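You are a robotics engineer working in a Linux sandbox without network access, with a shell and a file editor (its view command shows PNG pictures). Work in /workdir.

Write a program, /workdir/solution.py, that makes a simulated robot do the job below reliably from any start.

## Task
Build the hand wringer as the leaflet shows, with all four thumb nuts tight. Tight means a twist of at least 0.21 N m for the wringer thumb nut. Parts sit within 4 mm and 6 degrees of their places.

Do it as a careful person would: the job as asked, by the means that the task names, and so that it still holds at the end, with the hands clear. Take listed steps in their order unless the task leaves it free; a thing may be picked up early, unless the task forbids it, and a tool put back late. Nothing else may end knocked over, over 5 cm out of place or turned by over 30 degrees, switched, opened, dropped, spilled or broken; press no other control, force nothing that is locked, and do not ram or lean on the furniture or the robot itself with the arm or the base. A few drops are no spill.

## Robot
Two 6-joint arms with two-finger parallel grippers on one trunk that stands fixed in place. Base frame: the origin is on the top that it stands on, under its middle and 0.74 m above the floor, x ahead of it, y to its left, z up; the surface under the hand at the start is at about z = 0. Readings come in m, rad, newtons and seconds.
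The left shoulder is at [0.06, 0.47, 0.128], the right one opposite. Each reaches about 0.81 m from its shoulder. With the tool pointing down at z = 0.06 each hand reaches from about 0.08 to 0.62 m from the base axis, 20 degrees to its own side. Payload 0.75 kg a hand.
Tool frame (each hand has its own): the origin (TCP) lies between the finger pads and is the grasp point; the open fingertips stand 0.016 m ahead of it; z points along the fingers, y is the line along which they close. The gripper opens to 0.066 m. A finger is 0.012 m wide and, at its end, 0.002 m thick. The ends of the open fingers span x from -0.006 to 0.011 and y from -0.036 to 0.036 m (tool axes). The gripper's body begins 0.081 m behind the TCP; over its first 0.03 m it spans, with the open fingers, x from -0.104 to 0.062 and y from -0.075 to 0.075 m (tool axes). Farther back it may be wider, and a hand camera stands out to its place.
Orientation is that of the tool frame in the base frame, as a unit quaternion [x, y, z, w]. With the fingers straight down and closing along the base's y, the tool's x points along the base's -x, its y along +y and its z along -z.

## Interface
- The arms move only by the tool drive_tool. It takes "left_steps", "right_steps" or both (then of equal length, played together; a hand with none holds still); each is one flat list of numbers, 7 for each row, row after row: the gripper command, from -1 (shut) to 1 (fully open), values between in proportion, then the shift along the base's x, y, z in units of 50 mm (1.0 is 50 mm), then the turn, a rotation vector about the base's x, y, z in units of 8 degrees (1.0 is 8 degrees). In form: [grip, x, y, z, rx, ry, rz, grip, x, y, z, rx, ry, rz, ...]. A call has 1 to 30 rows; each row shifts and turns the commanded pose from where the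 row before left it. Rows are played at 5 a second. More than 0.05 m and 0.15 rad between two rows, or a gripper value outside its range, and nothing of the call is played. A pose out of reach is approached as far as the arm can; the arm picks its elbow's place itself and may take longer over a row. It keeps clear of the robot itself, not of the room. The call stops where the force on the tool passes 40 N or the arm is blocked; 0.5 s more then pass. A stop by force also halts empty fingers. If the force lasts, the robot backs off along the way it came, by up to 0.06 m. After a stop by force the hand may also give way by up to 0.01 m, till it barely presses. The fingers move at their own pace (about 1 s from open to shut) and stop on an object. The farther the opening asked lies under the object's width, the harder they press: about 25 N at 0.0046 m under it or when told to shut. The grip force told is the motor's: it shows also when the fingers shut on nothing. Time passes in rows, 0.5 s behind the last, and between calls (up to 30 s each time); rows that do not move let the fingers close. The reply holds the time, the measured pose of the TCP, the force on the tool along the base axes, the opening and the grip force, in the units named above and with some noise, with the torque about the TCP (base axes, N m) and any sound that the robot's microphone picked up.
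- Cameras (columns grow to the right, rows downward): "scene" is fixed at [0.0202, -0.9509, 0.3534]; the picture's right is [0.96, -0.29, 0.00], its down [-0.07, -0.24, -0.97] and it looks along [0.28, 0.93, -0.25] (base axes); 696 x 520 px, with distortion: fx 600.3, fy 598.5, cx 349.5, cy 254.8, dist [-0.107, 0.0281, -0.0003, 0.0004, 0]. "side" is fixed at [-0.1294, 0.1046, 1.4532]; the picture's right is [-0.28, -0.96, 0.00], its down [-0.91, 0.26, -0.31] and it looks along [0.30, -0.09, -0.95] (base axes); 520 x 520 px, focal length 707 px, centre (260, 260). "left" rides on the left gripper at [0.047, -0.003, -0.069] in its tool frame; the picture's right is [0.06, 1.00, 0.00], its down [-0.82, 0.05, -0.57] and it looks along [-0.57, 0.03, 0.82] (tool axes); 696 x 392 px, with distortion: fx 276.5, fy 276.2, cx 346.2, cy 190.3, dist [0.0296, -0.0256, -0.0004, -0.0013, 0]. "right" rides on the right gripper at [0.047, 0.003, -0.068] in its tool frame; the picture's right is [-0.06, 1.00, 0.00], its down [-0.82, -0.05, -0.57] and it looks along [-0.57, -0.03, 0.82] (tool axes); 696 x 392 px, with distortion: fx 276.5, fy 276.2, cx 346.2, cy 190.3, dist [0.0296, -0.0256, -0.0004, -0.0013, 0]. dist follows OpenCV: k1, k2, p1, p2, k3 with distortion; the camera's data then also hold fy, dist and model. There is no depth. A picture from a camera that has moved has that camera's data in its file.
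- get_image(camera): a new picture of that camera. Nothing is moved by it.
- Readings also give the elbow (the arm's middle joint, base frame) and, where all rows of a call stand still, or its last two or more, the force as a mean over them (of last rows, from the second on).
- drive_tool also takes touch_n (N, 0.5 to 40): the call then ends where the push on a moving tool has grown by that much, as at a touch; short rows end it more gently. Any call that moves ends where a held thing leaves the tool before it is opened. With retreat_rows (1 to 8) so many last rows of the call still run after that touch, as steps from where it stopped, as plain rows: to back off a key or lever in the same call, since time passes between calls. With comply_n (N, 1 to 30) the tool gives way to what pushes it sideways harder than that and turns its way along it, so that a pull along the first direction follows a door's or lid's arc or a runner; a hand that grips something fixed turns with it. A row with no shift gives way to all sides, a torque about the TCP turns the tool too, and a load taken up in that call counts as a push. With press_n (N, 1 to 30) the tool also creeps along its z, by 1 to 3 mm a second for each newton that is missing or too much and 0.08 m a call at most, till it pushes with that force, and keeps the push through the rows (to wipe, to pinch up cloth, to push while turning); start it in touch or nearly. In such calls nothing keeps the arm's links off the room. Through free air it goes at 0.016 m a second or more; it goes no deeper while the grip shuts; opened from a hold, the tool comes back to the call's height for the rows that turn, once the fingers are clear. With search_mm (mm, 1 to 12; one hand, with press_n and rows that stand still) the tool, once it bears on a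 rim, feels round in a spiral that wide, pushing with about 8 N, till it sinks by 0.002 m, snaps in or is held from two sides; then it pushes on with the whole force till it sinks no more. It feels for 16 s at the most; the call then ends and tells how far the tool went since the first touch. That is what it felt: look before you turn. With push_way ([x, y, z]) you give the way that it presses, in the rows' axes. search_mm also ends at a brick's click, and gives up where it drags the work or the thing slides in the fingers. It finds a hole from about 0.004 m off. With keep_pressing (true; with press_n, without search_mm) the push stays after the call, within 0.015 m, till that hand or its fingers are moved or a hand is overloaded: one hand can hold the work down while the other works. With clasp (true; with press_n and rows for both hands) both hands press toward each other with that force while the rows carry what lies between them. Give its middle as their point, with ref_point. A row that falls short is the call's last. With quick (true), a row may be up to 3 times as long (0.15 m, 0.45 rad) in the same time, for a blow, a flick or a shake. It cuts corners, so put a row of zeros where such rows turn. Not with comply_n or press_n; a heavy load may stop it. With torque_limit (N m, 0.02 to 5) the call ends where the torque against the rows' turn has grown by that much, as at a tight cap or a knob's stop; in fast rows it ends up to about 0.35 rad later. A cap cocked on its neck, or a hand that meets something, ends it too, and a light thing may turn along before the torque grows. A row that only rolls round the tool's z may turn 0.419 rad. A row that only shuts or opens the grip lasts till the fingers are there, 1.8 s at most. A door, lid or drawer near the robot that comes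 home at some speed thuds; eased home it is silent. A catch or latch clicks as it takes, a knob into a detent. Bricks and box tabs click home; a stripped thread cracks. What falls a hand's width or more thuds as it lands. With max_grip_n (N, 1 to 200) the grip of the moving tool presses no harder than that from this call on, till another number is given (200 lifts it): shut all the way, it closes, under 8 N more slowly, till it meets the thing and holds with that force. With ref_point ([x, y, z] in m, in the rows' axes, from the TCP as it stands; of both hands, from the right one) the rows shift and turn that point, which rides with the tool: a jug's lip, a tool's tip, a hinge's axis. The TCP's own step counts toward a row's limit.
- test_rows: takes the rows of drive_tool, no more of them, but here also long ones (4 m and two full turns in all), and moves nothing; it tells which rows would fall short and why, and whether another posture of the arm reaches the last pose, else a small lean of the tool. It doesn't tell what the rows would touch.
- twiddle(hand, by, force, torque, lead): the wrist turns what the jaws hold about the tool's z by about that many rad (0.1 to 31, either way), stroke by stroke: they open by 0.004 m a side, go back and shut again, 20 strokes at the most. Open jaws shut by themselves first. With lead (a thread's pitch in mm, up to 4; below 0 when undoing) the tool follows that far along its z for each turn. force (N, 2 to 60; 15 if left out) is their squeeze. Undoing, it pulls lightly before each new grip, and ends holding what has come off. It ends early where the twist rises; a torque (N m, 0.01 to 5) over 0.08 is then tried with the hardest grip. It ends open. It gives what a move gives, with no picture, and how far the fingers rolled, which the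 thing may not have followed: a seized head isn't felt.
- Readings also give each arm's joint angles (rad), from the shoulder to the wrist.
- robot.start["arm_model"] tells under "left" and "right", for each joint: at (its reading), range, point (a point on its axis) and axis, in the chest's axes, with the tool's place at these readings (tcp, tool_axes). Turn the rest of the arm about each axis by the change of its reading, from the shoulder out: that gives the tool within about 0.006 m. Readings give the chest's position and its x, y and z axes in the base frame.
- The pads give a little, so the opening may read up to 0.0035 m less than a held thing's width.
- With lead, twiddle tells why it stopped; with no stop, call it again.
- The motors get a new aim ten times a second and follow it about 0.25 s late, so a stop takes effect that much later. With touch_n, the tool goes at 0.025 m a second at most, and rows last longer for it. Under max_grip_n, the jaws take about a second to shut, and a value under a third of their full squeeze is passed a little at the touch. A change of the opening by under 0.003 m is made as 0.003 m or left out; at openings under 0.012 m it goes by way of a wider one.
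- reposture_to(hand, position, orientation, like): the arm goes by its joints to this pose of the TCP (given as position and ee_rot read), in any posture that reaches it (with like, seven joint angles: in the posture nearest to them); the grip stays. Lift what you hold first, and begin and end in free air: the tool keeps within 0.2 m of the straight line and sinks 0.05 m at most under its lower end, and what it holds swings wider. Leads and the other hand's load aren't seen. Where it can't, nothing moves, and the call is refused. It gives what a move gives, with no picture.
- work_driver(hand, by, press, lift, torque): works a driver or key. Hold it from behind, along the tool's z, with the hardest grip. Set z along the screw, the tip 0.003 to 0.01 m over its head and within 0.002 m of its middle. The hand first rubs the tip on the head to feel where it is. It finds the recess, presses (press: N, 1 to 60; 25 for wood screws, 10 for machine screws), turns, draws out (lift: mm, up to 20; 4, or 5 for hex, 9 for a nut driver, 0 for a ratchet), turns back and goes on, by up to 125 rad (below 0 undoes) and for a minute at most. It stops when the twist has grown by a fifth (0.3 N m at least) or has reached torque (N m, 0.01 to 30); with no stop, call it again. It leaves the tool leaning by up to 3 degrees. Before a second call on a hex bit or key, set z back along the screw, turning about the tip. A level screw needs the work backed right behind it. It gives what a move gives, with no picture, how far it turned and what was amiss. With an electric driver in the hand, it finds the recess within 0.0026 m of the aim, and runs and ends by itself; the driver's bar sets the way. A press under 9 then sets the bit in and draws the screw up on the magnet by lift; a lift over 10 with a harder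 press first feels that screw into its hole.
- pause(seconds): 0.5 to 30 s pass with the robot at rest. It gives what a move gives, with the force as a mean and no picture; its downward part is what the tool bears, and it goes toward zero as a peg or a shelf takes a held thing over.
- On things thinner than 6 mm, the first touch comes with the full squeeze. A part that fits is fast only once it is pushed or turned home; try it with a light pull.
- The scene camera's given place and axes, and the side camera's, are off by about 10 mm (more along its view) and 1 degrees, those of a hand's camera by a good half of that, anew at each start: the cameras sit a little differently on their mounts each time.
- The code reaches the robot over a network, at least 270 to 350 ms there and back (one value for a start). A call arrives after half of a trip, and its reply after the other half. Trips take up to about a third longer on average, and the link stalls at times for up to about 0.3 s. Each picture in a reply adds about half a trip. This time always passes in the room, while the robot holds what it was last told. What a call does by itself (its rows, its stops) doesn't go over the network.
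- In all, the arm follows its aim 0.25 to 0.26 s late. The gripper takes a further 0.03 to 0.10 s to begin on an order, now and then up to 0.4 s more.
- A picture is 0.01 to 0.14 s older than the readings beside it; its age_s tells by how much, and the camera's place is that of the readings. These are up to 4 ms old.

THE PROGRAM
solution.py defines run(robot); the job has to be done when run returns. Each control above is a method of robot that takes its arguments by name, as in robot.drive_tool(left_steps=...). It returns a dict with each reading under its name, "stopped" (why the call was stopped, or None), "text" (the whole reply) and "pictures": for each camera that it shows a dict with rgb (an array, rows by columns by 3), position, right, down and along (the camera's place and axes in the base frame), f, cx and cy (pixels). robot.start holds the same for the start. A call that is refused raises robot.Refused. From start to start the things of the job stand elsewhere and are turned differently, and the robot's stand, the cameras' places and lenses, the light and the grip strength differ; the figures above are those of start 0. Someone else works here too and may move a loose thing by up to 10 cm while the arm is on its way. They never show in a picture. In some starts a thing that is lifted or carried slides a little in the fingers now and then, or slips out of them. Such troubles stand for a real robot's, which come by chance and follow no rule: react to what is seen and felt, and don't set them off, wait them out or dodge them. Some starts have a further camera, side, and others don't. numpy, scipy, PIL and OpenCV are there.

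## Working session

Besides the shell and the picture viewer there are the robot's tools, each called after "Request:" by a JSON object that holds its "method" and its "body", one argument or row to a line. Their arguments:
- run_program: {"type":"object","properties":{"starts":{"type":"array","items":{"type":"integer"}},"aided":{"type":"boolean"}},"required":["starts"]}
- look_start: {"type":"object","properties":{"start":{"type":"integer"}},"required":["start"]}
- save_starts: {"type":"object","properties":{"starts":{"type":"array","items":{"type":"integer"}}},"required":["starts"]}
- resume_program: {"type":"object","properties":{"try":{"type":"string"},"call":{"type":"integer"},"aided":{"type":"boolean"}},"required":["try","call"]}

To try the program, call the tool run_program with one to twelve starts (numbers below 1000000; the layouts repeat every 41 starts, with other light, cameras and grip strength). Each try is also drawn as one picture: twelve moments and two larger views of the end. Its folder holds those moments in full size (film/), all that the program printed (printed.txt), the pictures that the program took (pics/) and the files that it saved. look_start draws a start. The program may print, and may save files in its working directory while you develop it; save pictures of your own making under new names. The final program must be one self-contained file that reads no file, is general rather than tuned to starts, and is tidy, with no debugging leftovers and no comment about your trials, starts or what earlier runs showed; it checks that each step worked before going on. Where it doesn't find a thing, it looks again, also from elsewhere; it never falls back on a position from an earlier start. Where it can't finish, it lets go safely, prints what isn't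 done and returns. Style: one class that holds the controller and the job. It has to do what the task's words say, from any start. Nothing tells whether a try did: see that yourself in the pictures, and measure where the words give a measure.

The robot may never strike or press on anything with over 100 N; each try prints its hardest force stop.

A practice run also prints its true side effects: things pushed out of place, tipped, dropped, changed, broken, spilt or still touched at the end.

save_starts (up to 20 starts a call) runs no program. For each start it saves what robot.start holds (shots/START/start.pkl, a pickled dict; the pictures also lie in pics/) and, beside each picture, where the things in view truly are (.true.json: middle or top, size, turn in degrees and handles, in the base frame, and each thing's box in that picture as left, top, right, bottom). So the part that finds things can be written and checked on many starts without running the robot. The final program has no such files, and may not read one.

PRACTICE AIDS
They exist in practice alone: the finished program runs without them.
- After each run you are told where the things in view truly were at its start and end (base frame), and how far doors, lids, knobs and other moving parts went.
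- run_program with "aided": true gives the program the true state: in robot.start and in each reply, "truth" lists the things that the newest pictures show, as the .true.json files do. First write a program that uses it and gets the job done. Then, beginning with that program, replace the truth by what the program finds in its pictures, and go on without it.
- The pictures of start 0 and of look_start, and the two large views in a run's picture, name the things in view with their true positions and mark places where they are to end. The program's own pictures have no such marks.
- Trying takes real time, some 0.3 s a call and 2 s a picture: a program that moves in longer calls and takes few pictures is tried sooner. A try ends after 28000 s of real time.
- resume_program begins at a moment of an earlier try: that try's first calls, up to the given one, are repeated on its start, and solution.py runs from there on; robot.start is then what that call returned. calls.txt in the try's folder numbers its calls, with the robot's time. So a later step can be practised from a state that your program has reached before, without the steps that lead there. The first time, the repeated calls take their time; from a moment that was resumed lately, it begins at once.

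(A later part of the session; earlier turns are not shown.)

```bash
cd /workdir && cat src/h_parts.py src/j_plan.py
```

```text
# ---------------------------------------------------------------- the wringer and its parts (mm)
# The station's frame lies on the mat under the middle of the wringer's base: x to the rear, y along the rollers.

ROD_X, ROD_Y, ROD_TOP = 28.0, 98.4, 166.4
ROD_PLACES = [(x, y) for y in (ROD_Y, -ROD_Y) for x in (ROD_X, -ROD_X)]
PLATE_TOP, PEDESTAL_TOP = 14.6, 55.8
NUT_LOOSE, NUT_TIGHT, NUT_ABOVE_BAR = 162.0, 154.3, 163.0
CRADLE_SEAT = 36 * MM
PAD = np.array([3, 0, 9]) * MM
FULL_OPENING = 66 * MM


def bearing_block(y, bottom, top, lower_notch, upper_notch):
    return [(-40, -5.8, y - 10, y + 10, bottom, top), (5.8, 40, y - 10, y + 10, bottom, top),
            (-5.8, 5.8, y - 10, y + 10, bottom + lower_notch, top - upper_notch)]


def bores(places, levels, radius=4.6):
    return [((x, y, level), radius) for x, y in places for level in levels]


STATION = make_shape(
    [(-60, 60, -121.3, 121.3, 0, PLATE_TOP), (-63.8, -60, -50.2, 50.2, 5.5, PLATE_TOP),
     (-47.3, -44.9, -59.8, 59.8, PLATE_TOP, 17.2), (44.9, 47.3, -59.8, 59.8, PLATE_TOP, 17.2),
     *bearing_block(ROD_Y, PLATE_TOP, PEDESTAL_TOP, 0, 5.6), *bearing_block(-ROD_Y, PLATE_TOP, PEDESTAL_TOP, 0, 5.6)],
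    [((x, y, (PEDESTAL_TOP + 165) / 2), 2, 3.9, 165 - PEDESTAL_TOP) for x, y in ROD_PLACES],
    rings=bores(ROD_PLACES, [145.3], 3.9) + bores(ROD_PLACES, [ROD_TOP], 2.95), spacing=5)
MAT = make_shape([(-235, 100, -430, 430, -9, 0)], spacing=10)
FIXTURES = make_shape([(x - 17, x + 17, y - 7, y + 7, 0, 44) for x in (-180, -100) for y in (194, 386)],
                      [((-100, -200 - 55 * k, 4), 2, 4, 8) for k in range(4)], spacing=4)
LEAFLET = make_shape([(0, 5, -215, 215, 0, 310)], spacing=30)
LEAFLET_POSE = frame((0.105, 0, -MAT_TOP), turn(Y * np.radians(29.5)))
ROBOT_FEET = make_shape([], [((0, 0, 250), 2, 60, 500)] + [((60, y, z), 2, radius, length) for y in (470, -470)
                                                           for z, radius, length in ((70, 90, 140), (110, 112, 100))], spacing=30)
WALLS = make_shape([(0, 700, 660, 665, 0, 500), (0, 700, -665, -660, 0, 500), (700, 705, -660, 660, 0, 500)], spacing=50)
UNSEEN_CLUTTER = make_shape([(150, 700, -600, 600, 185, 195), (580, 590, -600, 600, 195, 330)], spacing=50)

FINGER = [(-3, 11.5, 0, 4, 10, 16), (-6, 12.5, 0, 7.5, 3, 10), (-9, 14, 0, 12, -7, 3), (-14, 17, 1, 18, -20, -7),
          (-21, 22, 3, 23, -36, -20), (-27, 27, 4, 27, -79, -36)]
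PALM = make_shape([(-23, 23, -76, 76, -102, -79), (23, 64, -14, 14, -102, -80), (40, 64, -14, 14, -80, -66),
                   (-104, -60, -22, 22, -135, -104), (-112, -23, -22, 22, -150, -114), (-35, 35, -35, 35, -220, -102)], spacing=50)
FOREARM = make_shape([], [((0, 0, -140), 2, 40, 340)], spacing=50)


@cache
def fingers_at(width_mm):
    return make_shape([(x0, x1, *sorted((side * (y0 + width_mm / 2), side * (y1 + width_mm / 2))), z0, z1)
                       for x0, x1, y0, y1, z0, z1 in FINGER for side in (-1, 1)], spacing=50)


def spins(axis, count, flip=None):
    """Turns about an axis in equal steps; with flip, each also after a half turn about that second axis."""
    turns = [turn(axis * 2 * np.pi * k / count) for k in range(count)]
    return frame(axes=np.array(turns + ([] if flip is None else [each @ turn(flip * np.pi) for each in turns])))


def grasps_about(closing, approach, width, points, pitches, shallower=(0,), cost=0.0):
    """Grasps across a width: pads on one of the points (or short of it), the approach pitched about the closing line."""
    found = []
    for point, pitch, short, side in product(np.array(points, float), pitches, shallower, (1, -1)):
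        z = turn(closing * np.radians(pitch)) @ approach
        axes = np.c_[np.cross(side * closing, z), side * closing, z]
        found.append(Record(pose=frame((point - short * z) * MM - axes @ PAD, axes), width=width * MM,
                            cost=cost + 0.1 * short + np.linalg.norm(point - points[0]) / 40))
    return found


def distinct(rotations, symmetries):
    """Those rotations of a part that differ by more than one of its symmetries."""
    kept = []
    for each in rotations:
        if not kept or np.einsum('aij,bij->ab', np.array(kept), each @ symmetries[:, :3, :3]).max() < 2.97:
            kept.append(each)
    return np.array(kept)


def make_kind(name, shape, colour, symmetries, grasps, places, way_in, squeeze=200, rests=(Z,), leans=(), mass=0.03,
              mark=None, usual=None, ledge=0, squash=0.0):
    """A kind of part. Its rests and leans are directions in it that may point up; its way in leads to its places.

    Its ledge is how deep it goes in between the pedestals, and its squash the share by which the fingers flatten it."""
    def turned(ups, step):
        return distinct([yawed(yaw) @ (swing(up, Z) if up @ Z > -0.9 else turn(X * np.pi))
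                         for up in ups for yaw in range(0, 360, step)], symmetries)

    return Record(name=name, shape=shape, colour=colour, symmetries=symmetries, grasps=grasps, squeeze=squeeze, mass=mass,
                  places=frame(np.array(places) * MM), way_in=np.array(way_in) * MM, rests=turned(rests, 30),
                  attitudes=turned(rests + leans, 15 if radius_of(shape) > 0.03 else 30), mark=mark, usual=usual,
                  rest_ups=np.concatenate([symmetries[:, :3, :3] @ up for up in rests]),
                  is_large=radius_of(shape) > 0.06, ledge=ledge * MM, squash=squash,
                  spin=unit(rotvec_of(symmetries[1])) if len(symmetries) > 4 else None)


def over_rods(bottom):
    return [(0, 0, ROD_TOP - bottom + 18), (0, 0, ROD_TOP - bottom + 6)]


NEAR_UPRIGHT = (0, 7.5, -7.5, 15, -15, 22.5, -22.5, 30, -30, 37.5, -37.5, 45, -45)
ALL_ROUND = NEAR_UPRIGHT + tuple(range(60, 301, 15))
ROLLER = [((0, 0, 0), 1, 19.9, 138.6), ((0, 0, 0), 1, 9, 174)]
WHEEL = ((0, -132, 0), 1, 28.5, 12)
BLOCK_BORES = [(-ROD_X, 0), (ROD_X, 0)]

PAN = make_kind(
    'drip pan',
    make_shape([(-41.6, 41.6, -85.1, 85.1, -8.5, -7), (-41.6, -40.2, -85.1, 85.1, -7, 6.9), (40.2, 41.6, -85.1, 85.1, -7, 6.9),
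                (-40.2, 40.2, -85.1, -83.7, -7, 6.9), (-40.2, 40.2, 83.7, 85.1, -7, 6.9)],
               [((x, 0, 6.9), 1, 1.6, 168) for x in (-40.9, 40.9)] + [((0, y, 6.9), 0, 1.6, 81) for y in (-84.4, 84.4)], spacing=4),
    'white', spins(Z, 2), grasps_about(X, -Z, 3, [(41, y, 4.5) for y in (0, 8, -8, 16, -16, 24, -24)], np.arange(-24, 25, 4)),
    [(-1.1, 0, PLATE_TOP + 8.5)], [(-105, 0, 58), (0, 0, 58), (0, 0, 51)], ledge=PEDESTAL_TOP - PLATE_TOP)
DRIVE_ROLLER = make_kind(
    'drive roller', make_shape([], ROLLER + [((0, -10, 0), 1, 5, 244), WHEEL], spacing=4),
    'cream and red', spins(Y, 24), grasps_about(X, -Z, 40, [(0, -26, -2)], NEAR_UPRIGHT),
    [(0, 0, 55.2)], [(0, 0, 132), (0, 0, 17)], ledge=7.5, mark=(make_shape([], [WHEEL]), 'red'), usual=(-0.1, 0.29, 0.04))
TALL_BLOCK = make_kind(
    'tall bearing block', make_shape(bearing_block(0, -20.3, 20.3, 5.5, 5.5), [], bores(BLOCK_BORES, (-20.3, 20.3))),
    'tan', spins(Z, 2, X),
    grasps_about(Y, -Z, 20, [(0, 0, 0), (14, 0, 0), (-14, 0, 0)], NEAR_UPRIGHT + (60, -60, 75, -75, 90), (4, 8, 12))
    + grasps_about(Y, -Z, 20, [(30, 0, 8), (-30, 0, 8)], (0, 15, -15, 30, -30, 45, -45, 60, -60), (0, 5), 0.9)
    + grasps_about(Z, -Y, 41, [(15, 0, 0), (-15, 0, 0)], NEAR_UPRIGHT + (60, -60, 75, -75, 90), (0, 4), 0.5),
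    [(0, y, 76.3) for y in (ROD_Y, -ROD_Y)], over_rods(PEDESTAL_TOP), rests=(Z, X, Y))
PRESSURE_ROLLER = make_kind(
    'pressure roller', make_shape([], ROLLER + [((0, 0, 0), 1, 5, 224)], spacing=4),
    'cream', spins(Y, 24, Z), grasps_about(X, -Z, 40, [(0, 0, -2)], NEAR_UPRIGHT),
    [(0, 0, 96.3)], [(0, 0, 91), (0, 0, 17)], ledge=7.5, usual=(-0.18, 0.29, 0.04))
SHORT_BLOCK = make_kind(
    'short bearing block', make_shape(bearing_block(0, -9.8, 9.8, 5.4, 0), [], bores(BLOCK_BORES, (-9.8, 9.8))),
    'brown', spins(Z, 2),
    grasps_about(Y, -Z, 20, [(0, 0, 0), (14, 0, 0), (-14, 0, 0)], ALL_ROUND, (1, 4, 7))
    + grasps_about(Y, -Z, 20, [(30, 0, 0), (-30, 0, 0)], (0, 15, -15, 30, -30, 45, -45, 60, -60), (1, 4), 0.9)
    + grasps_about(Z, -Y, 20, [(15, 0, 0), (-15, 0, 0)], range(0, 360, 15), (1, 4), 0.5),
    [(0, y, 106.8) for y in (ROD_Y, -ROD_Y)], over_rods(96.8), rests=(Z, X, Y, -Z))
BUFFER = make_kind(
    'rubber buffer', make_shape([], [((0, 0, 0), 2, 8.9, 17.6), ((0, 0, 0), 2, 4.6, 19.6)], bores([(0, 0)], (-9.8, 9.8)), spacing=2),
    'red', spins(Z, 24, X), grasps_about(Y, -Z, 18, [(0, 0, 0)], NEAR_UPRIGHT + (60, -60, 75, -75, 90), (1, 3, 5)),
    [(x, y, 126.8) for x, y in ROD_PLACES], over_rods(116.8), squeeze=3.5, squash=0.055, rests=(Z, X), leans=(unit(X + 1.5 * Z),))
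YOKE = make_kind(
    'yoke', make_shape([(-40, 40, 85.6, 111, -9.7, -0.3), (-40, 40, -111, -85.6, -9.7, -0.3), (-14.8, 14.8, -85.6, 85.6, -9.2, 9.2)], [],
                       bores(ROD_PLACES, (-9.7, -0.3)), spacing=4),
    'green', spins(Z, 2), grasps_about(X, -Z, 30, [(0, 0, 0), (0, 12, 0), (0, -12, 0)], NEAR_UPRIGHT, (1, 4)),
    [(0, 0, 146.8)], over_rods(136.8))
NUT = make_kind(
    'thumb nut', make_shape([], [((0, 0, 2), 2, 13.5, 11), ((0, 0, -5.5), 2, 8, 4)],
                            bores([(0, 0)], (-7.5, 7.5), 4.25), spacing=2),
    'brass', spins(Z, 24), grasps_about(Y, -Z, 27.5, [(0, 0, 2)], ALL_ROUND, (0, 2, 4)),
    [(x, y, NUT_LOOSE) for x, y in ROD_PLACES], over_rods(NUT_LOOSE - 7.5), rests=(Z, X, -Z),
    leans=(unit(X + 2 * Z), unit(X + 0.8 * Z)))
HUB_RIM = make_shape([], [((0, 0, 0), 2, 0.1, 0.1)], rings=bores([(0, 0)], [7.5], 8), spacing=2)
NUT_OVERTURNED = frame(4 * MM * Z, turn(X * np.pi))
LEAFLET_ORDER = (PAN, DRIVE_ROLLER, TALL_BLOCK, PRESSURE_ROLLER, SHORT_BLOCK, BUFFER, YOKE, NUT)


# ---------------------------------------------------------------- choosing grasps and places to look from

PICK_BACK, PLACE_BACK, LIFT = 50 * MM, 30 * MM, 35 * MM
PICK_GAP, PLACE_GAP = 6 * MM, 3.5 * MM
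NUT_OPENING, NUT_GRIP_DEPTH, STROKE_STEP = 35 * MM, 6.5, 0.135
RELAY_SPOTS = [(x, y, 0) for x in (-0.19, -0.15, -0.11) for y in np.arange(-0.3, 0.16, 0.03)]


def posture_costs(arm, room, tools, width, goal, leeway):
    """How awkward tool poses at a goal are, along with the way to them and back from them; infinite where out of reach."""
    costs = np.full(len(tools), np.inf)
    index = np.flatnonzero(tools[:, 2, 2] < -np.cos(np.radians(goal.lean)))
    tips = np.array([(x * MM, side * (width / 2 + 4 * MM), 16 * MM) for x in (-3, 11.5) for side in (-1, 1)])
    tips = tips @ tools[index, :3, :3].swapaxes(1, 2) + tools[index, None, :3, 3]
    index, least = index[height_over_ground(room, tips).min(1) > 1 * MM - leeway], -15 * leeway
    joints, spare = readings_for(arm, tools[index])
    index, joints, spare = index[spare > least], joints[spare > least], spare[spare > least]
    tools = tools[index]
    for each in [backed_off(tools, goal.back)] + [shifted(tools, offset) for offset in goal.way]:
        other, other_spare = readings_for(arm, each)
        spare = np.where(abs(other - joints).max(-1, initial=0) < 1.5, np.minimum(spare, other_spare), -1)
    looking_down = -tools[:, 2, :3] @ arm.mount[:3, 2]
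    costs[index] = np.where(spare > least, 2.5 * (1 + tools[:, 2, 2]) + 1.0 * (1 - looking_down)
                            + 3.0 * goal.needs_top_view * ramp(looking_down, 0.55, 0.4)
                            + 14 * np.maximum(0.3 - spare, 0) ** 2 + 0.02 * joints[:, 5] ** 2, np.inf)
    for each in room.shunned:
        is_near = np.linalg.norm(tools[:, :3, 3] - each[:3, 3], axis=1) < 0.03
        costs[index] += 0.8 * is_near * ramp(np.einsum('nij,ij->n', tools[:, :3, :3], each[:3, :3]), 2.6, 2.95)
    return costs


def crowding(room, tool, width, way, back, leeway):
    """How tight it gets for the hand at a pose, on its way there and on its way back; infinite where it would touch."""
    corners = [tool] + [shifted(tool, offset) for offset in way[::-1]]
    path = [tool[None], line_between(tool, backed_off(tool, back), 16 * MM)]
    path, cost = np.concatenate(path + [line_between(a, b, 28 * MM) for a, b in zip(corners, corners[1:])]), 0
    for body, weight, enough in zip(hand_bodies(width), (1.2, 3.0), (5 * MM, 11 * MM)):
        least = enough
        for each in path:
            least = min(least, clearance(room, [body], each))
            if least < 1.2 * MM - leeway:
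                return np.inf
        cost += weight * (1 - least / enough) ** 2
    return cost


def cheapest(estimates, cost_of, tries):
    """The least cost and its index, where no cost is under its estimate; options with good estimates are tried first."""
    best = (np.inf, 0)
    for index in np.argsort(estimates)[:tries]:
        if estimates[index] + 0.1 >= best[0]:
            break
        best = min(best, (cost_of(index), index))
    return best


def make_goal(poses, way, costs=0.0, lean=61, is_source=False, is_final=False, needs_top_view=False):
    """Poses that a part may be taken from or put in, with the way to them and how far the tool may lean there."""
    return Record(poses=poses, way=way, costs=costs, lean=lean, is_final=is_final, needs_top_view=needs_top_view, approaches={},
                  back=PICK_BACK if is_source else PLACE_BACK, gap=PICK_GAP if is_source else PLACE_GAP)


def make_approach(arm, room, goal, grasps, leeway=0):
    """The ways to bring the hand to a goal: estimates by grasp and pose, and the best free one for a grasp.

    The leeway (m) is taken off the usual margins."""
    tools = goal.poses @ np.array([each.pose for each in grasps])[:, None]
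    narrowest = min(each.width for each in grasps) + 2 * goal.gap
    costs = posture_costs(arm, room, tools.reshape(-1, 4, 4), narrowest, goal, leeway)
    costs = costs.reshape(tools.shape[:2]) + goal.costs

    @cache
    def best_with(g):
        width = grasps[g].width + 2 * goal.gap
        return cheapest(costs[g], lambda k: costs[g, k] + crowding(room, tools[g, k], width, goal.way, goal.back, leeway), 16)

    return Record(costs=costs, best_with=best_with)


def approach_to(arm, room, goal, kind, leeway=0):
    if arm.hand not in goal.approaches:
        goal.approaches[arm.hand] = make_approach(arm, room, goal, kind.grasps, leeway)
    return goal.approaches[arm.hand]


def ways_to_pick(arm, room, part):
    source = make_goal(part.pose @ part.kind.symmetries, [LIFT * Z], lean=61 + 3 * part.leeway / MM, is_source=True)
    return approach_to(arm, room, source, part.kind, part.leeway)


def plan_transfer(arm, room, part, goal):
    """The best grasp for one hand to take a part to a goal; its cost is infinite if there is none."""
    kind = part.kind
    pick, place = ways_to_pick(arm, room, part), approach_to(arm, room, goal, kind)
    own = np.array([each.cost for each in kind.grasps])

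    def cost_of(g):
        picking = pick.best_with(g)[0]
        return picking if picking == np.inf else own[g] + picking + place.best_with(g)[0]

    cost, g = cheapest(own + pick.costs.min(1) + place.costs.min(1), cost_of, 120)
    grasp = kind.symmetries[pick.best_with(g)[1]] @ kind.grasps[g].pose if cost < np.inf else None
    return Record(cost=cost, arm=arm, part=part, grasp=grasp, width=kind.grasps[g].width)


def picking_cost(arm, room, part):
    pick = ways_to_pick(arm, room, part)
    return cheapest(pick.costs.min(1), lambda g: pick.best_with(g)[0], 120)[0]


def relay_goal(arms, room, kind, station, onward):
    """Poses on the mat from which one of the hands can take a part on to a goal, with what that will cost."""
    spots = carry(station, RELAY_SPOTS)
    low = room.points[room.points[:, 2] < 0.12, :2]
    free = np.array([np.linalg.norm(low - spot[:2], axis=1).min() for spot in spots]) - radius_of(kind.shape)
    appeal, chosen = np.minimum(free, 0.04) - 0.08 * abs(spots[:, 1]), []
    for _ in range(5):
        chosen.append(np.argmax(np.where(free > 8 * MM, appeal, -9)))
        appeal -= 0.03 * np.exp(-np.sum((spots - spots[chosen[-1]]) ** 2, axis=1) / 0.06 ** 2)
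    poses = np.array([grounded(station, kind.shape, frame(spots[k], axes)) for k in chosen for axes in kind.rests])
    variants = (poses[:, None] @ kind.symmetries).reshape(-1, 4, 4)
    costs = np.full(len(poses), np.inf)
    for arm in arms:
        place = approach_to(arm, room, onward, kind)
        placing = place.costs.min(1) + [each.cost for each in kind.grasps]
        useful = [g for g in np.argsort(placing)[:150] if placing[g] < np.inf]
        if onward.is_final:
            useful = list(islice((g for g in useful if place.best_with(g)[0] < np.inf), 40))
            placing[useful] = [place.best_with(g)[0] + kind.grasps[g].cost for g in useful]
        if useful:
            pick = make_approach(arm, room, make_goal(variants, [LIFT * Z], is_source=True), [kind.grasps[g] for g in useful])
            costs = np.minimum(costs, (pick.costs + placing[useful, None]).min(0).reshape(len(poses), -1).min(1))
    costs += np.repeat(np.where(free[chosen] > 8 * MM, 10 * np.maximum(0.04 - free[chosen], 0), np.inf), len(kind.rests))
    costs = np.repeat(costs, len(kind.symmetries))
    return make_goal(variants[costs < np.inf], [25 * MM * Z], costs[costs < np.inf])


LOOKING_AXES = np.array([turn(np.radians(tilt) * yawed(azimuth) @ X) @ yawed(roll) @ np.diag([-1.0, 1, -1])
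                         for tilt in (0, 15, 30, 45, 58) for azimuth in range(0, 360 if tilt else 1, 22)
                         for roll in range(0, 360, 30)])


def viewpoints(arm, points, distance, direction):
    """Joint angles from which the hand's camera sees the points past the fingers, the best along the direction first."""
    rays = LOOKING_AXES @ unit(30 * MM * Z - arm.mount[:3, 3])
    middle = (points.min(0) + points.max(0)) / 2
    tools = frame(middle - distance * rays - LOOKING_AXES @ arm.mount[:3, 3], LOOKING_AXES)
    joints, spare = readings_for(arm, tools)
    on_tool = (points - tools[:, None, :3, 3]) @ LOOKING_AXES
    hidden = 1 - falls_on(arm.window.usable, project(arm.window, on_tool.reshape(-1, 3))).reshape(len(tools), -1).mean(1)
    costs = (12 * np.sum((rays - unit(direction)) ** 2, axis=1) + 5 * hidden + 12 * np.maximum(0.3 - spare, 0) ** 2
             + 0.3 * np.linalg.norm(joints - arm.joints, axis=1))
    return [joints[k] for k in np.argsort(costs) if spare[k] > 0]


def blur_of(view, shape, pose, covers, focus, belief):
    """How unsure (m) a fit in this view leaves the level position of a shape at a focus."""
    edges = visible_edges(view, shape, pose, covers)
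    slopes = edge_slopes(view, edges, pose, focus)
    return np.sqrt(np.trace(np.linalg.inv(slopes.T * edges.weights * 0.1 @ slopes + belief)[:2, :2]))


def sighting_poses(arm, tool, station, things, focus):
    """Poses near that of a laden tool, first those from which the camera sees most of the station near a focus."""
    view, scored = Record(**{**vars(arm.window), 'pose': arm.mount}), []
    mask_fingers(view, frame(), arm.width)
    for x, y, z in product((-0.015, 0, 0.015, 0.03), (-0.05, -0.025, 0, 0.025, 0.05), (0, 0.02)):
        offset = x * unit(tool[:3, 0] * (1, 1, 0)) + y * unit(tool[:3, 1] * (1, 1, 0)) + z * Z
        view.pose = shifted(tool, offset) @ arm.mount
        covers = [*placed_on(shifted(tool, offset), [arm.held]), *things]
        scored.append((blur_of(view, STATION, station, covers, focus, firmness(2, 0.6)) + 0.004 * np.linalg.norm(offset),
                       tuple(offset)))
    return [shifted(tool, np.array(offset)) for _, offset in sorted(scored)]


def turning_stroke(arm, room, nut, leans=(0, 12, -12, 24, -24, 36, -36, 48, -48)):
    """Tool poses that go clockwise round a tight nut's axis, as far as the arm and the yoke's bar allow."""
    best, (fingers, palm) = (-np.inf, []), hand_bodies(NUT_OPENING)
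    for lean in np.radians(leans):
        axes = turn(Y * lean) @ np.diag([-1.0, 1, -1])
        depth = (NUT_GRIP_DEPTH - 5.2 * abs(np.sin(lean))) / np.cos(lean)
        grasp = frame((2 * Z - axes @ (4, 0, 16 - depth)) * MM, axes)
        tools = nut @ frame(axes=spun(2, -STROKE_STEP * np.arange(80))) @ grasp
        joints, spare = readings_for(arm, tools)
        spare, run = np.minimum(spare, readings_for(arm, shifted(tools, LIFT * Z))[1] + 0.1), []
        for index, tool in enumerate(tools):
            if (spare[index] < 0.12 or clearance(room, [palm], tool) < 10 * MM
                    or clearance(room, [fingers], shifted(tool, 3 * MM * Z)) < 3 * MM):
                run = []
                continue
            run = run[-27:] + [index] if run and abs(joints[index] - joints[index - 1]).max() < 0.4 else [index]
            merit = np.log(len(run)) - 0.6 * abs(lean) + min(spare[run].min(), 0.3)
            best = max(best, (merit, tools[run]), key=lambda each: each[0])
    return best[1]


def patch_around(centre, half):
    return np.array([np.add(centre, (x, y, 0)) for x, y in product(np.linspace(-half, half, 5), repeat=2)])
```

```bash
cd /workdir && sed -n 1,430p src/y_job.py
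```

```text
# ---------------------------------------------------------------- the job

FRICTION = np.array([5, 2, 7, 2.3, 2, 4.5]) * 1e-3
LOAD_FRICTION = np.array([0, 1.7, 0, 0, 0, 0]) * 1e-3
SAG = np.array([0, 3, 3, 12, 12, 0]) * 1e-3
FREE_PACE, CARRY_PACE, NEAR_PACE, TOUCH_PACE = 36 * MM, 24 * MM, 10 * MM, 3 * MM
SURVEY_SPOTS = [(-0.14, 0.29), (0.02, 0.29), (-0.2, 0.08), (-0.14, 0.42), (-0.24, -0.08), (-0.1, -0.12), (0.03, -0.25), (-0.11, -0.28),
                (-0.25, -0.25), (-0.2, -0.42), (-0.06, -0.45), (0.07, -0.42)]
SEARCH_ORDER = (DRIVE_ROLLER, PRESSURE_ROLLER, YOKE, PAN, BUFFER, NUT, SHORT_BLOCK, TALL_BLOCK)
CLOSE_LOOKS = [(0.3, -0.2), (-0.15, 0.25), (0.65, 0.2), (0.1, -0.65)]
RELAY_COST = 2.5
AIM_OFFSETS = np.array([(0, 0, 0), (1, 1, 0), (-1, -1, 0), (1, -1, 0), (-1, 1, 0)]) * 1.4 * MM
FREE_RUN, LAST_RUN = 28.0, 18.0
SNUG_TORQUE, TIGHT_TORQUE, FIRM_TORQUE = 0.2, 0.22, 0.33


class Replay:
    def __init__(self, source):
        self.source, self.seen = source, []

    def __iter__(self):
        yield from list(self.seen)
        for each in self.source:
            self.seen.append(each)
            yield each


class Setback(Exception):
    """A step did not work out and has to be done again."""


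class Stopped(Setback):
    """A move ended before its goal."""


class Twisted(Stopped):
    """A turn ended because the torque against it had grown as far as allowed."""


class OutOfReach(Setback):
    """There is no grasp that takes a part nearer to its place."""


class Wringer:
    def __init__(self, robot):
        self.robot = robot
        self.arms = [make_arm(robot.start, hand) for hand in ('left', 'right')]
        self.station, self.base, self.parts, self.last_seen = None, None, [], {}
        self.may_have_shifted, self.shunned, self.misses = False, [], Counter()
        self.read(robot.start)
        for arm in self.arms:
            arm.window = make_view(robot.start['pictures'][arm.hand])
            arm.window.stated, arm.window.reading = arm.window.pose, arm.read
            arm.stated = inverse(arm.read) @ arm.window.stated
            self.set_mount(arm, arm.stated.copy())
            arm.errors, arm.drag, arm.held, arm.opening = np.zeros(18), np.zeros(6), None, FULL_OPENING
            arm.mat = np.array([0.1, 0.2, 5.0])
            arm.command, arm.is_unsure = self.command_for(arm, arm.joints), True
            arm.home = joints_for(arm, frame((0.26, 0.43 * arm.side, 0.3), np.diag([-1.0, 1, -1])))[0]

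    # ------------------------------------------------------------ driving the arms

    def read(self, reply):
        for arm in self.arms:
            arm.read = frame(arm.bias + reply[arm.hand + '_position'], Rotation.from_quat(reply[arm.hand + '_ee_rot']).as_matrix())
            arm.joints, arm.width = joints_for(arm, arm.read)[0], reply[arm.hand + '_width']
        return reply

    @staticmethod
    def command_for(arm, joints):
        """The pose to command so that the soft joints come to rest at these angles, given the way they last moved."""
        torques = gravity_torques(arm, joints, arm.held.part.kind.mass if arm.held else 0)
        return linkage(arm, joints + arm.drag * (FRICTION + LOAD_FRICTION * abs(torques)) - SAG * torques).tool

    def drive(self, arm, rows, **options):
        grip = 2 * min(arm.opening / FULL_OPENING, 1) - 1
        steps = [float(value) for row in rows for value in (grip, *row[:3] / 0.05, *np.degrees(row[3:]) / 8)]
        try:
            return self.read(self.robot.drive_tool(**{arm.hand + '_steps': steps}, **options))
        except self.robot.Refused as refusal:
            return {'stopped': f'refused ({refusal})'}

    def follow(self, arm, path, trust=0.5, opening=None, **options):
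        """Drives along joint angles, a row each, after bringing the fingers to an opening if one is given.

        What is then missing corrects the belief about the commanded pose, by the share trust."""
        rows, aims, before = [], [], arm.joints
        if opening is not None:
            arm.opening, rows, aims = opening, [np.zeros(6)], [arm.command]
        for joints in path:
            arm.drag, before = np.clip(arm.drag + (joints - before) / 0.002, -1, 1), joints
            aim = self.command_for(arm, joints)
            step = step_between(arm.command, aim)
            count = int(max(np.linalg.norm(step[:3]) / 0.048, np.linalg.norm(step[3:]) / 0.148)) + 1
            rows += [step / count] * count
            aims += [nudged(arm.command, step * (k + 1) / count) for k in range(count)]
            arm.command = aim
        rows, aims = rows + [np.zeros(6)], aims + [arm.command]
        for first in range(0, len(rows), 30):
            stop = self.drive(arm, rows[first:first + 30], **options)['stopped']
            if not stop and gap_between(arm.read, aims[first:first + 30][-1])[0] > 0.045:
                stop = 'it fell short of its way'
            if stop and 'torque grew' in stop:
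                arm.command, arm.is_unsure = arm.read, True
                raise Twisted(stop)
            if stop:
                arm.command, arm.is_unsure = self.command_for(arm, arm.joints), True
                self.may_have_shifted = True
                raise Stopped(f'the {arm.hand} arm was stopped: {stop}')
        if trust:
            missing = step_between(arm.command, self.command_for(arm, arm.joints))
            arm.command, arm.is_unsure = nudged(arm.command, missing * (1 if arm.is_unsure else trust)), False

    def tool(self, arm):
        return true_tool(arm, arm.joints)

    def glide(self, arm, poses, pace=NEAR_PACE, trust=0.5, **options):
        """Moves the tool along straight lines through one or more poses."""
        corners = [self.tool(arm), *np.reshape(poses, (-1, 4, 4))]
        path, spare = readings_for(arm, np.concatenate([line_between(a, b, pace) for a, b in zip(corners, corners[1:])]))
        if spare.min() < -0.15 or abs(np.diff(np.r_[[arm.joints], path], axis=0)).max() > 0.8:
            raise Setback(f'a straight way is out of the {arm.hand} arm\'s reach')
        self.follow(arm, path, trust, **options)

    def settle(self, arm, pose, run_up, tolerance=0.5 * MM):
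        """Brings the tool exactly to a pose: by the same short run of all joints, till friction is allowed for."""
        target = readings_for(arm, pose)[0]
        run = target - readings_for(arm, shifted(pose, run_up))[0]
        start = target - np.where(run < 0, -1, 1) * np.maximum(abs(run), 0.007)
        for _ in range(4):
            self.follow(arm, [*joint_line(arm, arm.joints, start, NEAR_PACE), start,
                              *joint_line(arm, start, target, 5 * MM)], trust=0.9)
            missing = step_between(self.tool(arm), pose)
            if np.linalg.norm(missing[:2]) < tolerance and np.linalg.norm(missing[2:] * (1, 0.2, 0.2, 0.2)) < 2 * MM:
                break

    def things(self, *left_out):
        """All that is known to stand on the table."""
        things = [Record(shape=ROBOT_FEET, pose=frame())]
        if self.station is None:
            return things + [Record(shape=UNSEEN_CLUTTER, pose=frame())]
        things += [Record(shape=STATION, pose=self.base), Record(shape=FIXTURES, pose=self.station),
                   Record(shape=LEAFLET, pose=self.station @ LEAFLET_POSE)]
        left_out += tuple(arm.held.part for arm in self.arms if arm.held)
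        return things + [each for each in self.parts if all(each is not other for other in left_out)]

    def room(self, *extra):
        """What the hands have to keep clear of."""
        return make_room([*self.things(), Record(shape=WALLS, pose=frame()), *extra],
                         frame() if self.station is None else self.station, self.shunned)

    def other(self, arm):
        return self.arms[arm is self.arms[0]]

    def travel(self, arm, goals):
        """Moves through free air to the first of some sets of joint angles that there is a way to."""
        room = self.room(*arm_bodies(self.other(arm), self.other(arm).joints))
        for margin, goal in product((AMPLE, 6 * MM), goals):
            route = find_route(room, arm, hand_bodies(max(arm.width, arm.opening), arm.held), arm.joints, goal, margin)
            if route is not None:
                path = [arm.joints] + [joints for start, end in zip([arm.joints] + route, route)
                                       for joints in joint_line(arm, start, end, CARRY_PACE if arm.held else FREE_PACE)]
                easing = [path[-1] + share * (path[-2:][0] - path[-1]) for share in (0.45, 0.15, 0)]
                return self.follow(arm, path[1:-1] + easing)
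        raise Setback(f'there is no free way for the {arm.hand} arm')

    def travel_to(self, arm, pose):
        self.travel(arm, [readings_for(arm, pose)[0]])

    def make_way_for(self, arm):
        other = self.other(arm)
        if abs(other.joints - other.home)[:3].max() > 0.1:
            self.travel(other, [other.home])

    def set_opening(self, arm, opening, **options):
        arm.opening = opening
        self.drive(arm, [np.zeros(6)] * 2, **options)

    # ------------------------------------------------------------ looking

    def snap(self, arm):
        view = make_view(self.robot.get_image(camera=arm.hand)['pictures'][arm.hand])
        view.arm, view.stated, view.reading, view.width = arm, view.pose, arm.read, arm.width
        arm.joints = self.located(view).joints
        return view

    @staticmethod
    def located(view):
        """The view, with its camera where the arm's calibration puts it and without the fingers."""
        view.joints = joints_for(view.arm, view.stated @ inverse(view.arm.stated))[0]
        tool = true_tool(view.arm, view.joints)
        view.pose = tool @ camera_mount(view.arm, view.arm.errors)
        mask_fingers(view, tool, view.width)
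        return view

    @staticmethod
    def set_mount(arm, mount):
        """Notes where the camera sits on the tool, and with that its window between the open fingers."""
        arm.mount = arm.window.pose = mount
        mask_fingers(arm.window, frame(), FULL_OPENING)

    def look_at(self, arm, points, distance, direction=-Z):
        room, bodies = self.room(), hand_bodies(FULL_OPENING)
        self.travel(arm, islice((joints for joints in viewpoints(arm, points, distance, np.array(direction, float))
                                 if clearance(room, bodies, true_tool(arm, joints)) >= AMPLE), 3))
        if arm.opening < FULL_OPENING:
            self.set_opening(arm, FULL_OPENING)
        return self.snap(arm)

    def find_station(self):
        arm = self.arms[1]
        self.make_way_for(arm)
        for x, y in product((0.4, 0.28), (0, -0.15, 0.15)):
            view = self.look_at(arm, patch_around((x, y, 0.05), 0.12), 0.36, (0, 0.5, -1))
            pose, score = search_station(view, frame((x, y, MAT_TOP)), 0.2)
            if score > 0.6:
                return pose
        raise Setback('the base of the wringer is nowhere to be seen')

    def calibrate_hands(self):
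        """Finds the station, and from it how the hands and their cameras truly lie."""
        station, views = self.find_station(), []
        for arm in self.arms[::-1]:
            self.make_way_for(arm)
            own = [self.look_at(arm, carry(station, STATION.corners), distance, (ahead, -across * arm.side, -1))
                   for distance, ahead, across in ((0.28, 0, 0.4), (0.28, 0.7, 0.2), (0.42, 0.7, 1.1), (0.4, -0.1, 1.3),
                                                   (0.26, 0, 0.9))]
            arm.stated[:3, 3], arm.bias = find_bias([arm.window, *own])
            self.set_mount(arm, find_camera_mount(own, arm.stated, FULL_OPENING))
            views += own
        fits = [fit_station(view, search_station(self.located(view), station, 0.04)[0]) for view in views]
        for _ in range(3):
            best = {arm.hand: max(fit.support for view, fit in zip(views, fits) if view.arm is arm) for arm in self.arms}
            sightings = [make_sighting(view.arm, view, fit) for view, fit in zip(views, fits)
                         if fit.support > 0.85 * best[view.arm.hand]]
            station = calibrate(self.arms, sightings, station)
            fits = [fit_station(self.located(view), station) for view in views]
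        self.station = self.base = station
        for arm in self.arms:
            arm.mat = mat_tints([view for view in views if view.arm is arm], station)
        self.last_seen = {kind.name: carry(station, kind.usual) for kind in LEAFLET_ORDER if kind.usual}

    def locate_base(self):
        """Looks whether the wringer's base, which stands loose on the mat, has been shifted with all that is on it."""
        arm = max(self.arms, key=lambda each: abs(each.joints - each.home)[:3].max())
        self.make_way_for(arm)
        view = self.look_at(arm, carry(self.base, STATION.corners), 0.3, (0.5, -0.4 * arm.side, -1))
        shape, nuts = self.built()
        stayed, moved = fit_pose(view, shape, self.base, firmness(0.7, 0.25), nuts, 5), fit_standing(view, shape, self.base, nuts)
        level = frame((*moved.pose[:2, 3], MAT_TOP), yawed(heading(moved.pose[:, 0])))
        shift, turned = gap_between(self.base, level)
        if moved.support > max(stayed.support, 0.4) and (shift > 2.5 * MM or turned > 1):
            for part in self.fitted():
                part.pose = level @ inverse(self.base) @ part.pose
            self.base = level

    def built(self):
        """The shape of the wringer as far as it is built, and apart from it the nuts, whose height changes."""
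        parts = [Record(shape=part.shape, pose=inverse(self.base) @ part.pose) for part in self.fitted() if part.kind is not NUT]
        return joined(STATION, parts), [part for part in self.fitted() if part.kind is NUT]

    # ------------------------------------------------------------ keeping track of the loose parts

    def loose(self, kind):
        return [part for part in self.parts if part.kind is kind and not part.is_fitted]

    def fitted(self):
        return [part for part in self.parts if part.is_fitted]

    def missing(self, kind):
        return len(kind.places) - sum(part.kind is kind for part in self.parts)

    def forget(self, part):
        self.parts = [each for each in self.parts if each is not part]
        self.last_seen[part.kind.name] = grounded(self.station, part.shape, part.pose)[:3, 3]

    def examine(self, view, part, reach):
        """Finds a loose part again within reach of where it was; forgets it if it is not there."""
        things = self.things(part)
        covers = covers_of(view, things, part.pose, radius_of(part.shape))
        fit = fit_lying(view, part.kind, self.station, part.pose, covers, 8)
        if reach or fit.rating < SURE:
            rival = search_part(view, part.kind, self.station, part.pose[:3, 3], reach or 0.01, things)
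            is_other = any(overlap(part.shape, rival.pose, each.pose) for each in self.loose(part.kind) if each is not part)
            fit = rival if rival.rating > fit.rating + 0.04 and not is_other else fit
        if is_overturned(view, part.kind, fit.pose):
            fit = fit_lying(view, NUT, self.station, grounded(self.station, NUT.shape, fit.pose @ NUT_OVERTURNED), covers)
        if fit.rating < DOUBTFUL - 0.05:
            self.misses[part.kind.name] += 1
            self.forget(part)
            return False
        part.pose = aligned(part.kind, fit.pose, part.pose)
        return True

    def confirm(self, view, part):
        """Whether a view that shows only some of a large part bears out its pose."""
        covers = covers_of(view, self.things(part), part.pose, radius_of(part.shape))
        fit = fit_pose(view, part.shape, part.pose, firmness(1.5, 0.5), covers, 8)
        return fit.support > 0.33 and gap_between(fit.pose, part.pose)[0] < 4 * MM

    def check_parts(self, view, besides=None):
        """Brings up to date those loose parts that a view shows well."""
        for part in self.parts:
            distance = np.linalg.norm(part.pose[:3, 3] - view.pose[:3, 3])
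            if not part.is_fitted and part is not besides and distance < 0.3:
                covers = covers_of(view, self.things(part), part.pose, radius_of(part.shape))
                if visible_edges(view, part.shape, part.pose, covers).share > 0.9:
                    self.examine(view, part, 0)

    def survey(self, kinds):
        """Looks over the table, first where parts were last seen, till all parts of these kinds are known."""
        views = []
        for offset in ((0, 0), (-0.06, 0.07), (0.05, -0.06), (-0.06, -0.07)):
            spots = list(carry(self.station, [(x + offset[0], y + offset[1], 0.01) for x, y in SURVEY_SPOTS]))
            while spots:
                wanted = [kind for kind in SEARCH_ORDER if self.missing(kind) and any(kind is each for each in kinds)]
                if not wanted:
                    return
                near = self.last_seen.get(wanted[0].name, spots[0])
                spots.sort(key=lambda spot: np.linalg.norm(spot - near) + 0.3 * (spot[1] * near[1] < 0))
                batch, spots = spots[:4], spots[4:]
                for spot in sorted(batch, key=lambda spot: -spot[1]):
                    arm = self.arms[int(spot[1] < self.station[1, 3])]
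                    self.make_way_for(arm)
                    views = views[-7:] + [self.look_at(arm, patch_around(spot, 0.1), 0.29)]
                    if any(offset):
                        self.check_parts(views[-1])
                for kind in SEARCH_ORDER:
                    self.collect(views[-6:], kind)

    def collect(self, views, kind):
        """Adds the missing parts of a kind that the views show; a doubtful one gets a close look first."""
        if self.missing(kind):
            for fit in hunt(views, kind, self.station, self.things(), self.missing(kind), self.last_seen.get(kind.name)):
                part = Record(kind=kind, shape=kind.shape, pose=fit.pose, is_fitted=False, is_tight=False, leeway=0)
                self.parts.append(part)
                if fit.rating < SURE:
                    self.examine(self.look_closely(part), part, 0.015)

    def look_closely(self, part, arm=None):
        """A near view of a part, from another side after each time that one of its kind was not made out."""
        arm = arm or self.arms[int(part.pose[1, 3] < self.station[1, 3])]
        ahead, across = CLOSE_LOOKS[self.misses[part.kind.name] % len(CLOSE_LOOKS)]
        self.make_way_for(arm)
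        return self.look_at(arm, carry(part.pose, part.shape.corners), 0.13 + radius_of(part.shape), (ahead, across * arm.side, -1))

    # ------------------------------------------------------------ moving the parts

    def goals_for(self, kind, place):
        """The part's place, then poses on the mat that lead to it in one and in two more moves."""
        room = self.room()
        goal = make_goal(self.base @ place @ kind.symmetries, kind.way_in @ self.base[:3, :3].T, lean=50, is_final=True,
                         needs_top_view=kind is BUFFER)
        for _ in range(4):
            if len(goal.poses):
                yield goal
                goal = relay_goal(self.arms, room, kind, self.station, goal)

    def choose(self, parts, goals):
        """The best way to bring one of some parts to the nearest goal that any of them can get to."""
        room, best = self.room(), Record(cost=np.inf)
        for moves, goal in enumerate(goals):
            for part, arm in product(parts, self.arms):
                plan = plan_transfer(arm, room, part, goal)
                plan.cost += RELAY_COST * moves
                best = min(best, plan, key=lambda each: each.cost)
            if best.cost < RELAY_COST * (moves + 2):
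                break
        return best

    @contextmanager
    def working_at(self, tool):
        """Notes a pose of the tool as one to shun if what is done there goes wrong."""
        try:
            yield
        except Setback:
            self.shunned.append(tool)
            raise

    def pick(self, plan):
        arm, part, kind = plan.arm, plan.part, plan.part.kind
        self.make_way_for(arm)
        before = part.pose
        if kind.is_large and not self.examine(self.look_closely(part, arm), part, 0.02):
            raise Setback(f'the {kind.name} is no longer where it was')
        arm.opening = min(plan.width + 2 * PICK_GAP, FULL_OPENING)
        self.travel_to(arm, backed_off(part.pose @ plan.grasp, PICK_BACK))
        view = self.snap(arm)
        if not (self.confirm(view, part) if kind.is_large else self.examine(view, part, 0.02)):
            raise Setback(f'the {kind.name} is no longer where it was')
        self.check_parts(view, part)
        tool, (shift, turned) = part.pose @ plan.grasp, gap_between(before, part.pose)
        if shift > 12 * MM or turned > 15 or crowding(self.room(), tool, arm.opening, [], PICK_BACK / 2, part.leeway + MM) == np.inf:
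            raise Setback(f'the {kind.name} lies otherwise than it seemed')
        self.settle(arm, backed_off(tool, 12 * MM), -14 * MM * tool[:3, 2], 1 * MM)
        self.glide(arm, tool, 4 * MM, trust=0)
        if gap_between(self.tool(arm), tool)[0] > 6.5 * MM:
            self.glide(arm, backed_off(tool, PICK_BACK))
            raise Setback(f'the fingers did not get round the {kind.name}')
        self.grip(arm, part, inverse(plan.grasp), plan.width)
        self.glide(arm, shifted(self.tool(arm), LIFT * Z))
        self.check_grip(arm)
        arm.held.is_askew, arm.held.first = self.has_slid(arm.held, 6.5 * MM), arm.held.pose

    def grip(self, arm, part, meant, width):
        """Shuts the fingers on a part. They centre it and square it up; otherwise it stays as it lay."""
        self.set_opening(arm, 0, max_grip_n=part.kind.squeeze)
        lying = step_between(meant, inverse(self.tool(arm)) @ part.pose)
        arm.held = Record(part=part, shape=part.shape, pose=nudged(meant, lying * (1, 0, 1, 0, 1, 0)), first=meant, width=width,
                          taken_at=self.tool(arm))
        if not -5 * MM < arm.width - width < 3 * MM:
            raise Setback(f'the fingers did not close on the {part.kind.name} as they should')

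    def is_holding(self, arm):
        """Whether the fingers shut on their part, not on nothing or on a rod."""
        self.set_opening(arm, 0)
        return arm.width > np.clip(arm.held.width - 9 * MM, 1 * MM, 9 * MM)

    @staticmethod
    def has_slid(held, limit):
        """Whether a soft part has slid or swung in the fingers so far that its pose there cannot be trusted."""
        slid, swung = gap_between(held.first, held.pose)
        return held.part.kind.squash > 0 and (slid > limit or swung > 12)

    def check_grip(self, arm):
        """Measures how the part sits in the fingers; gives the view."""
        held, kind, view = arm.held, arm.held.part.kind, self.snap(arm)
        fit = fit_held(view, kind, self.tool(arm), held.pose, [Record(shape=STATION, pose=self.base)])
        if fit.support < (0.25 if kind.is_large else 0.4) or arm.width < 1 * MM:
            raise Setback(f'the {kind.name} is not in the fingers as it should be')
```

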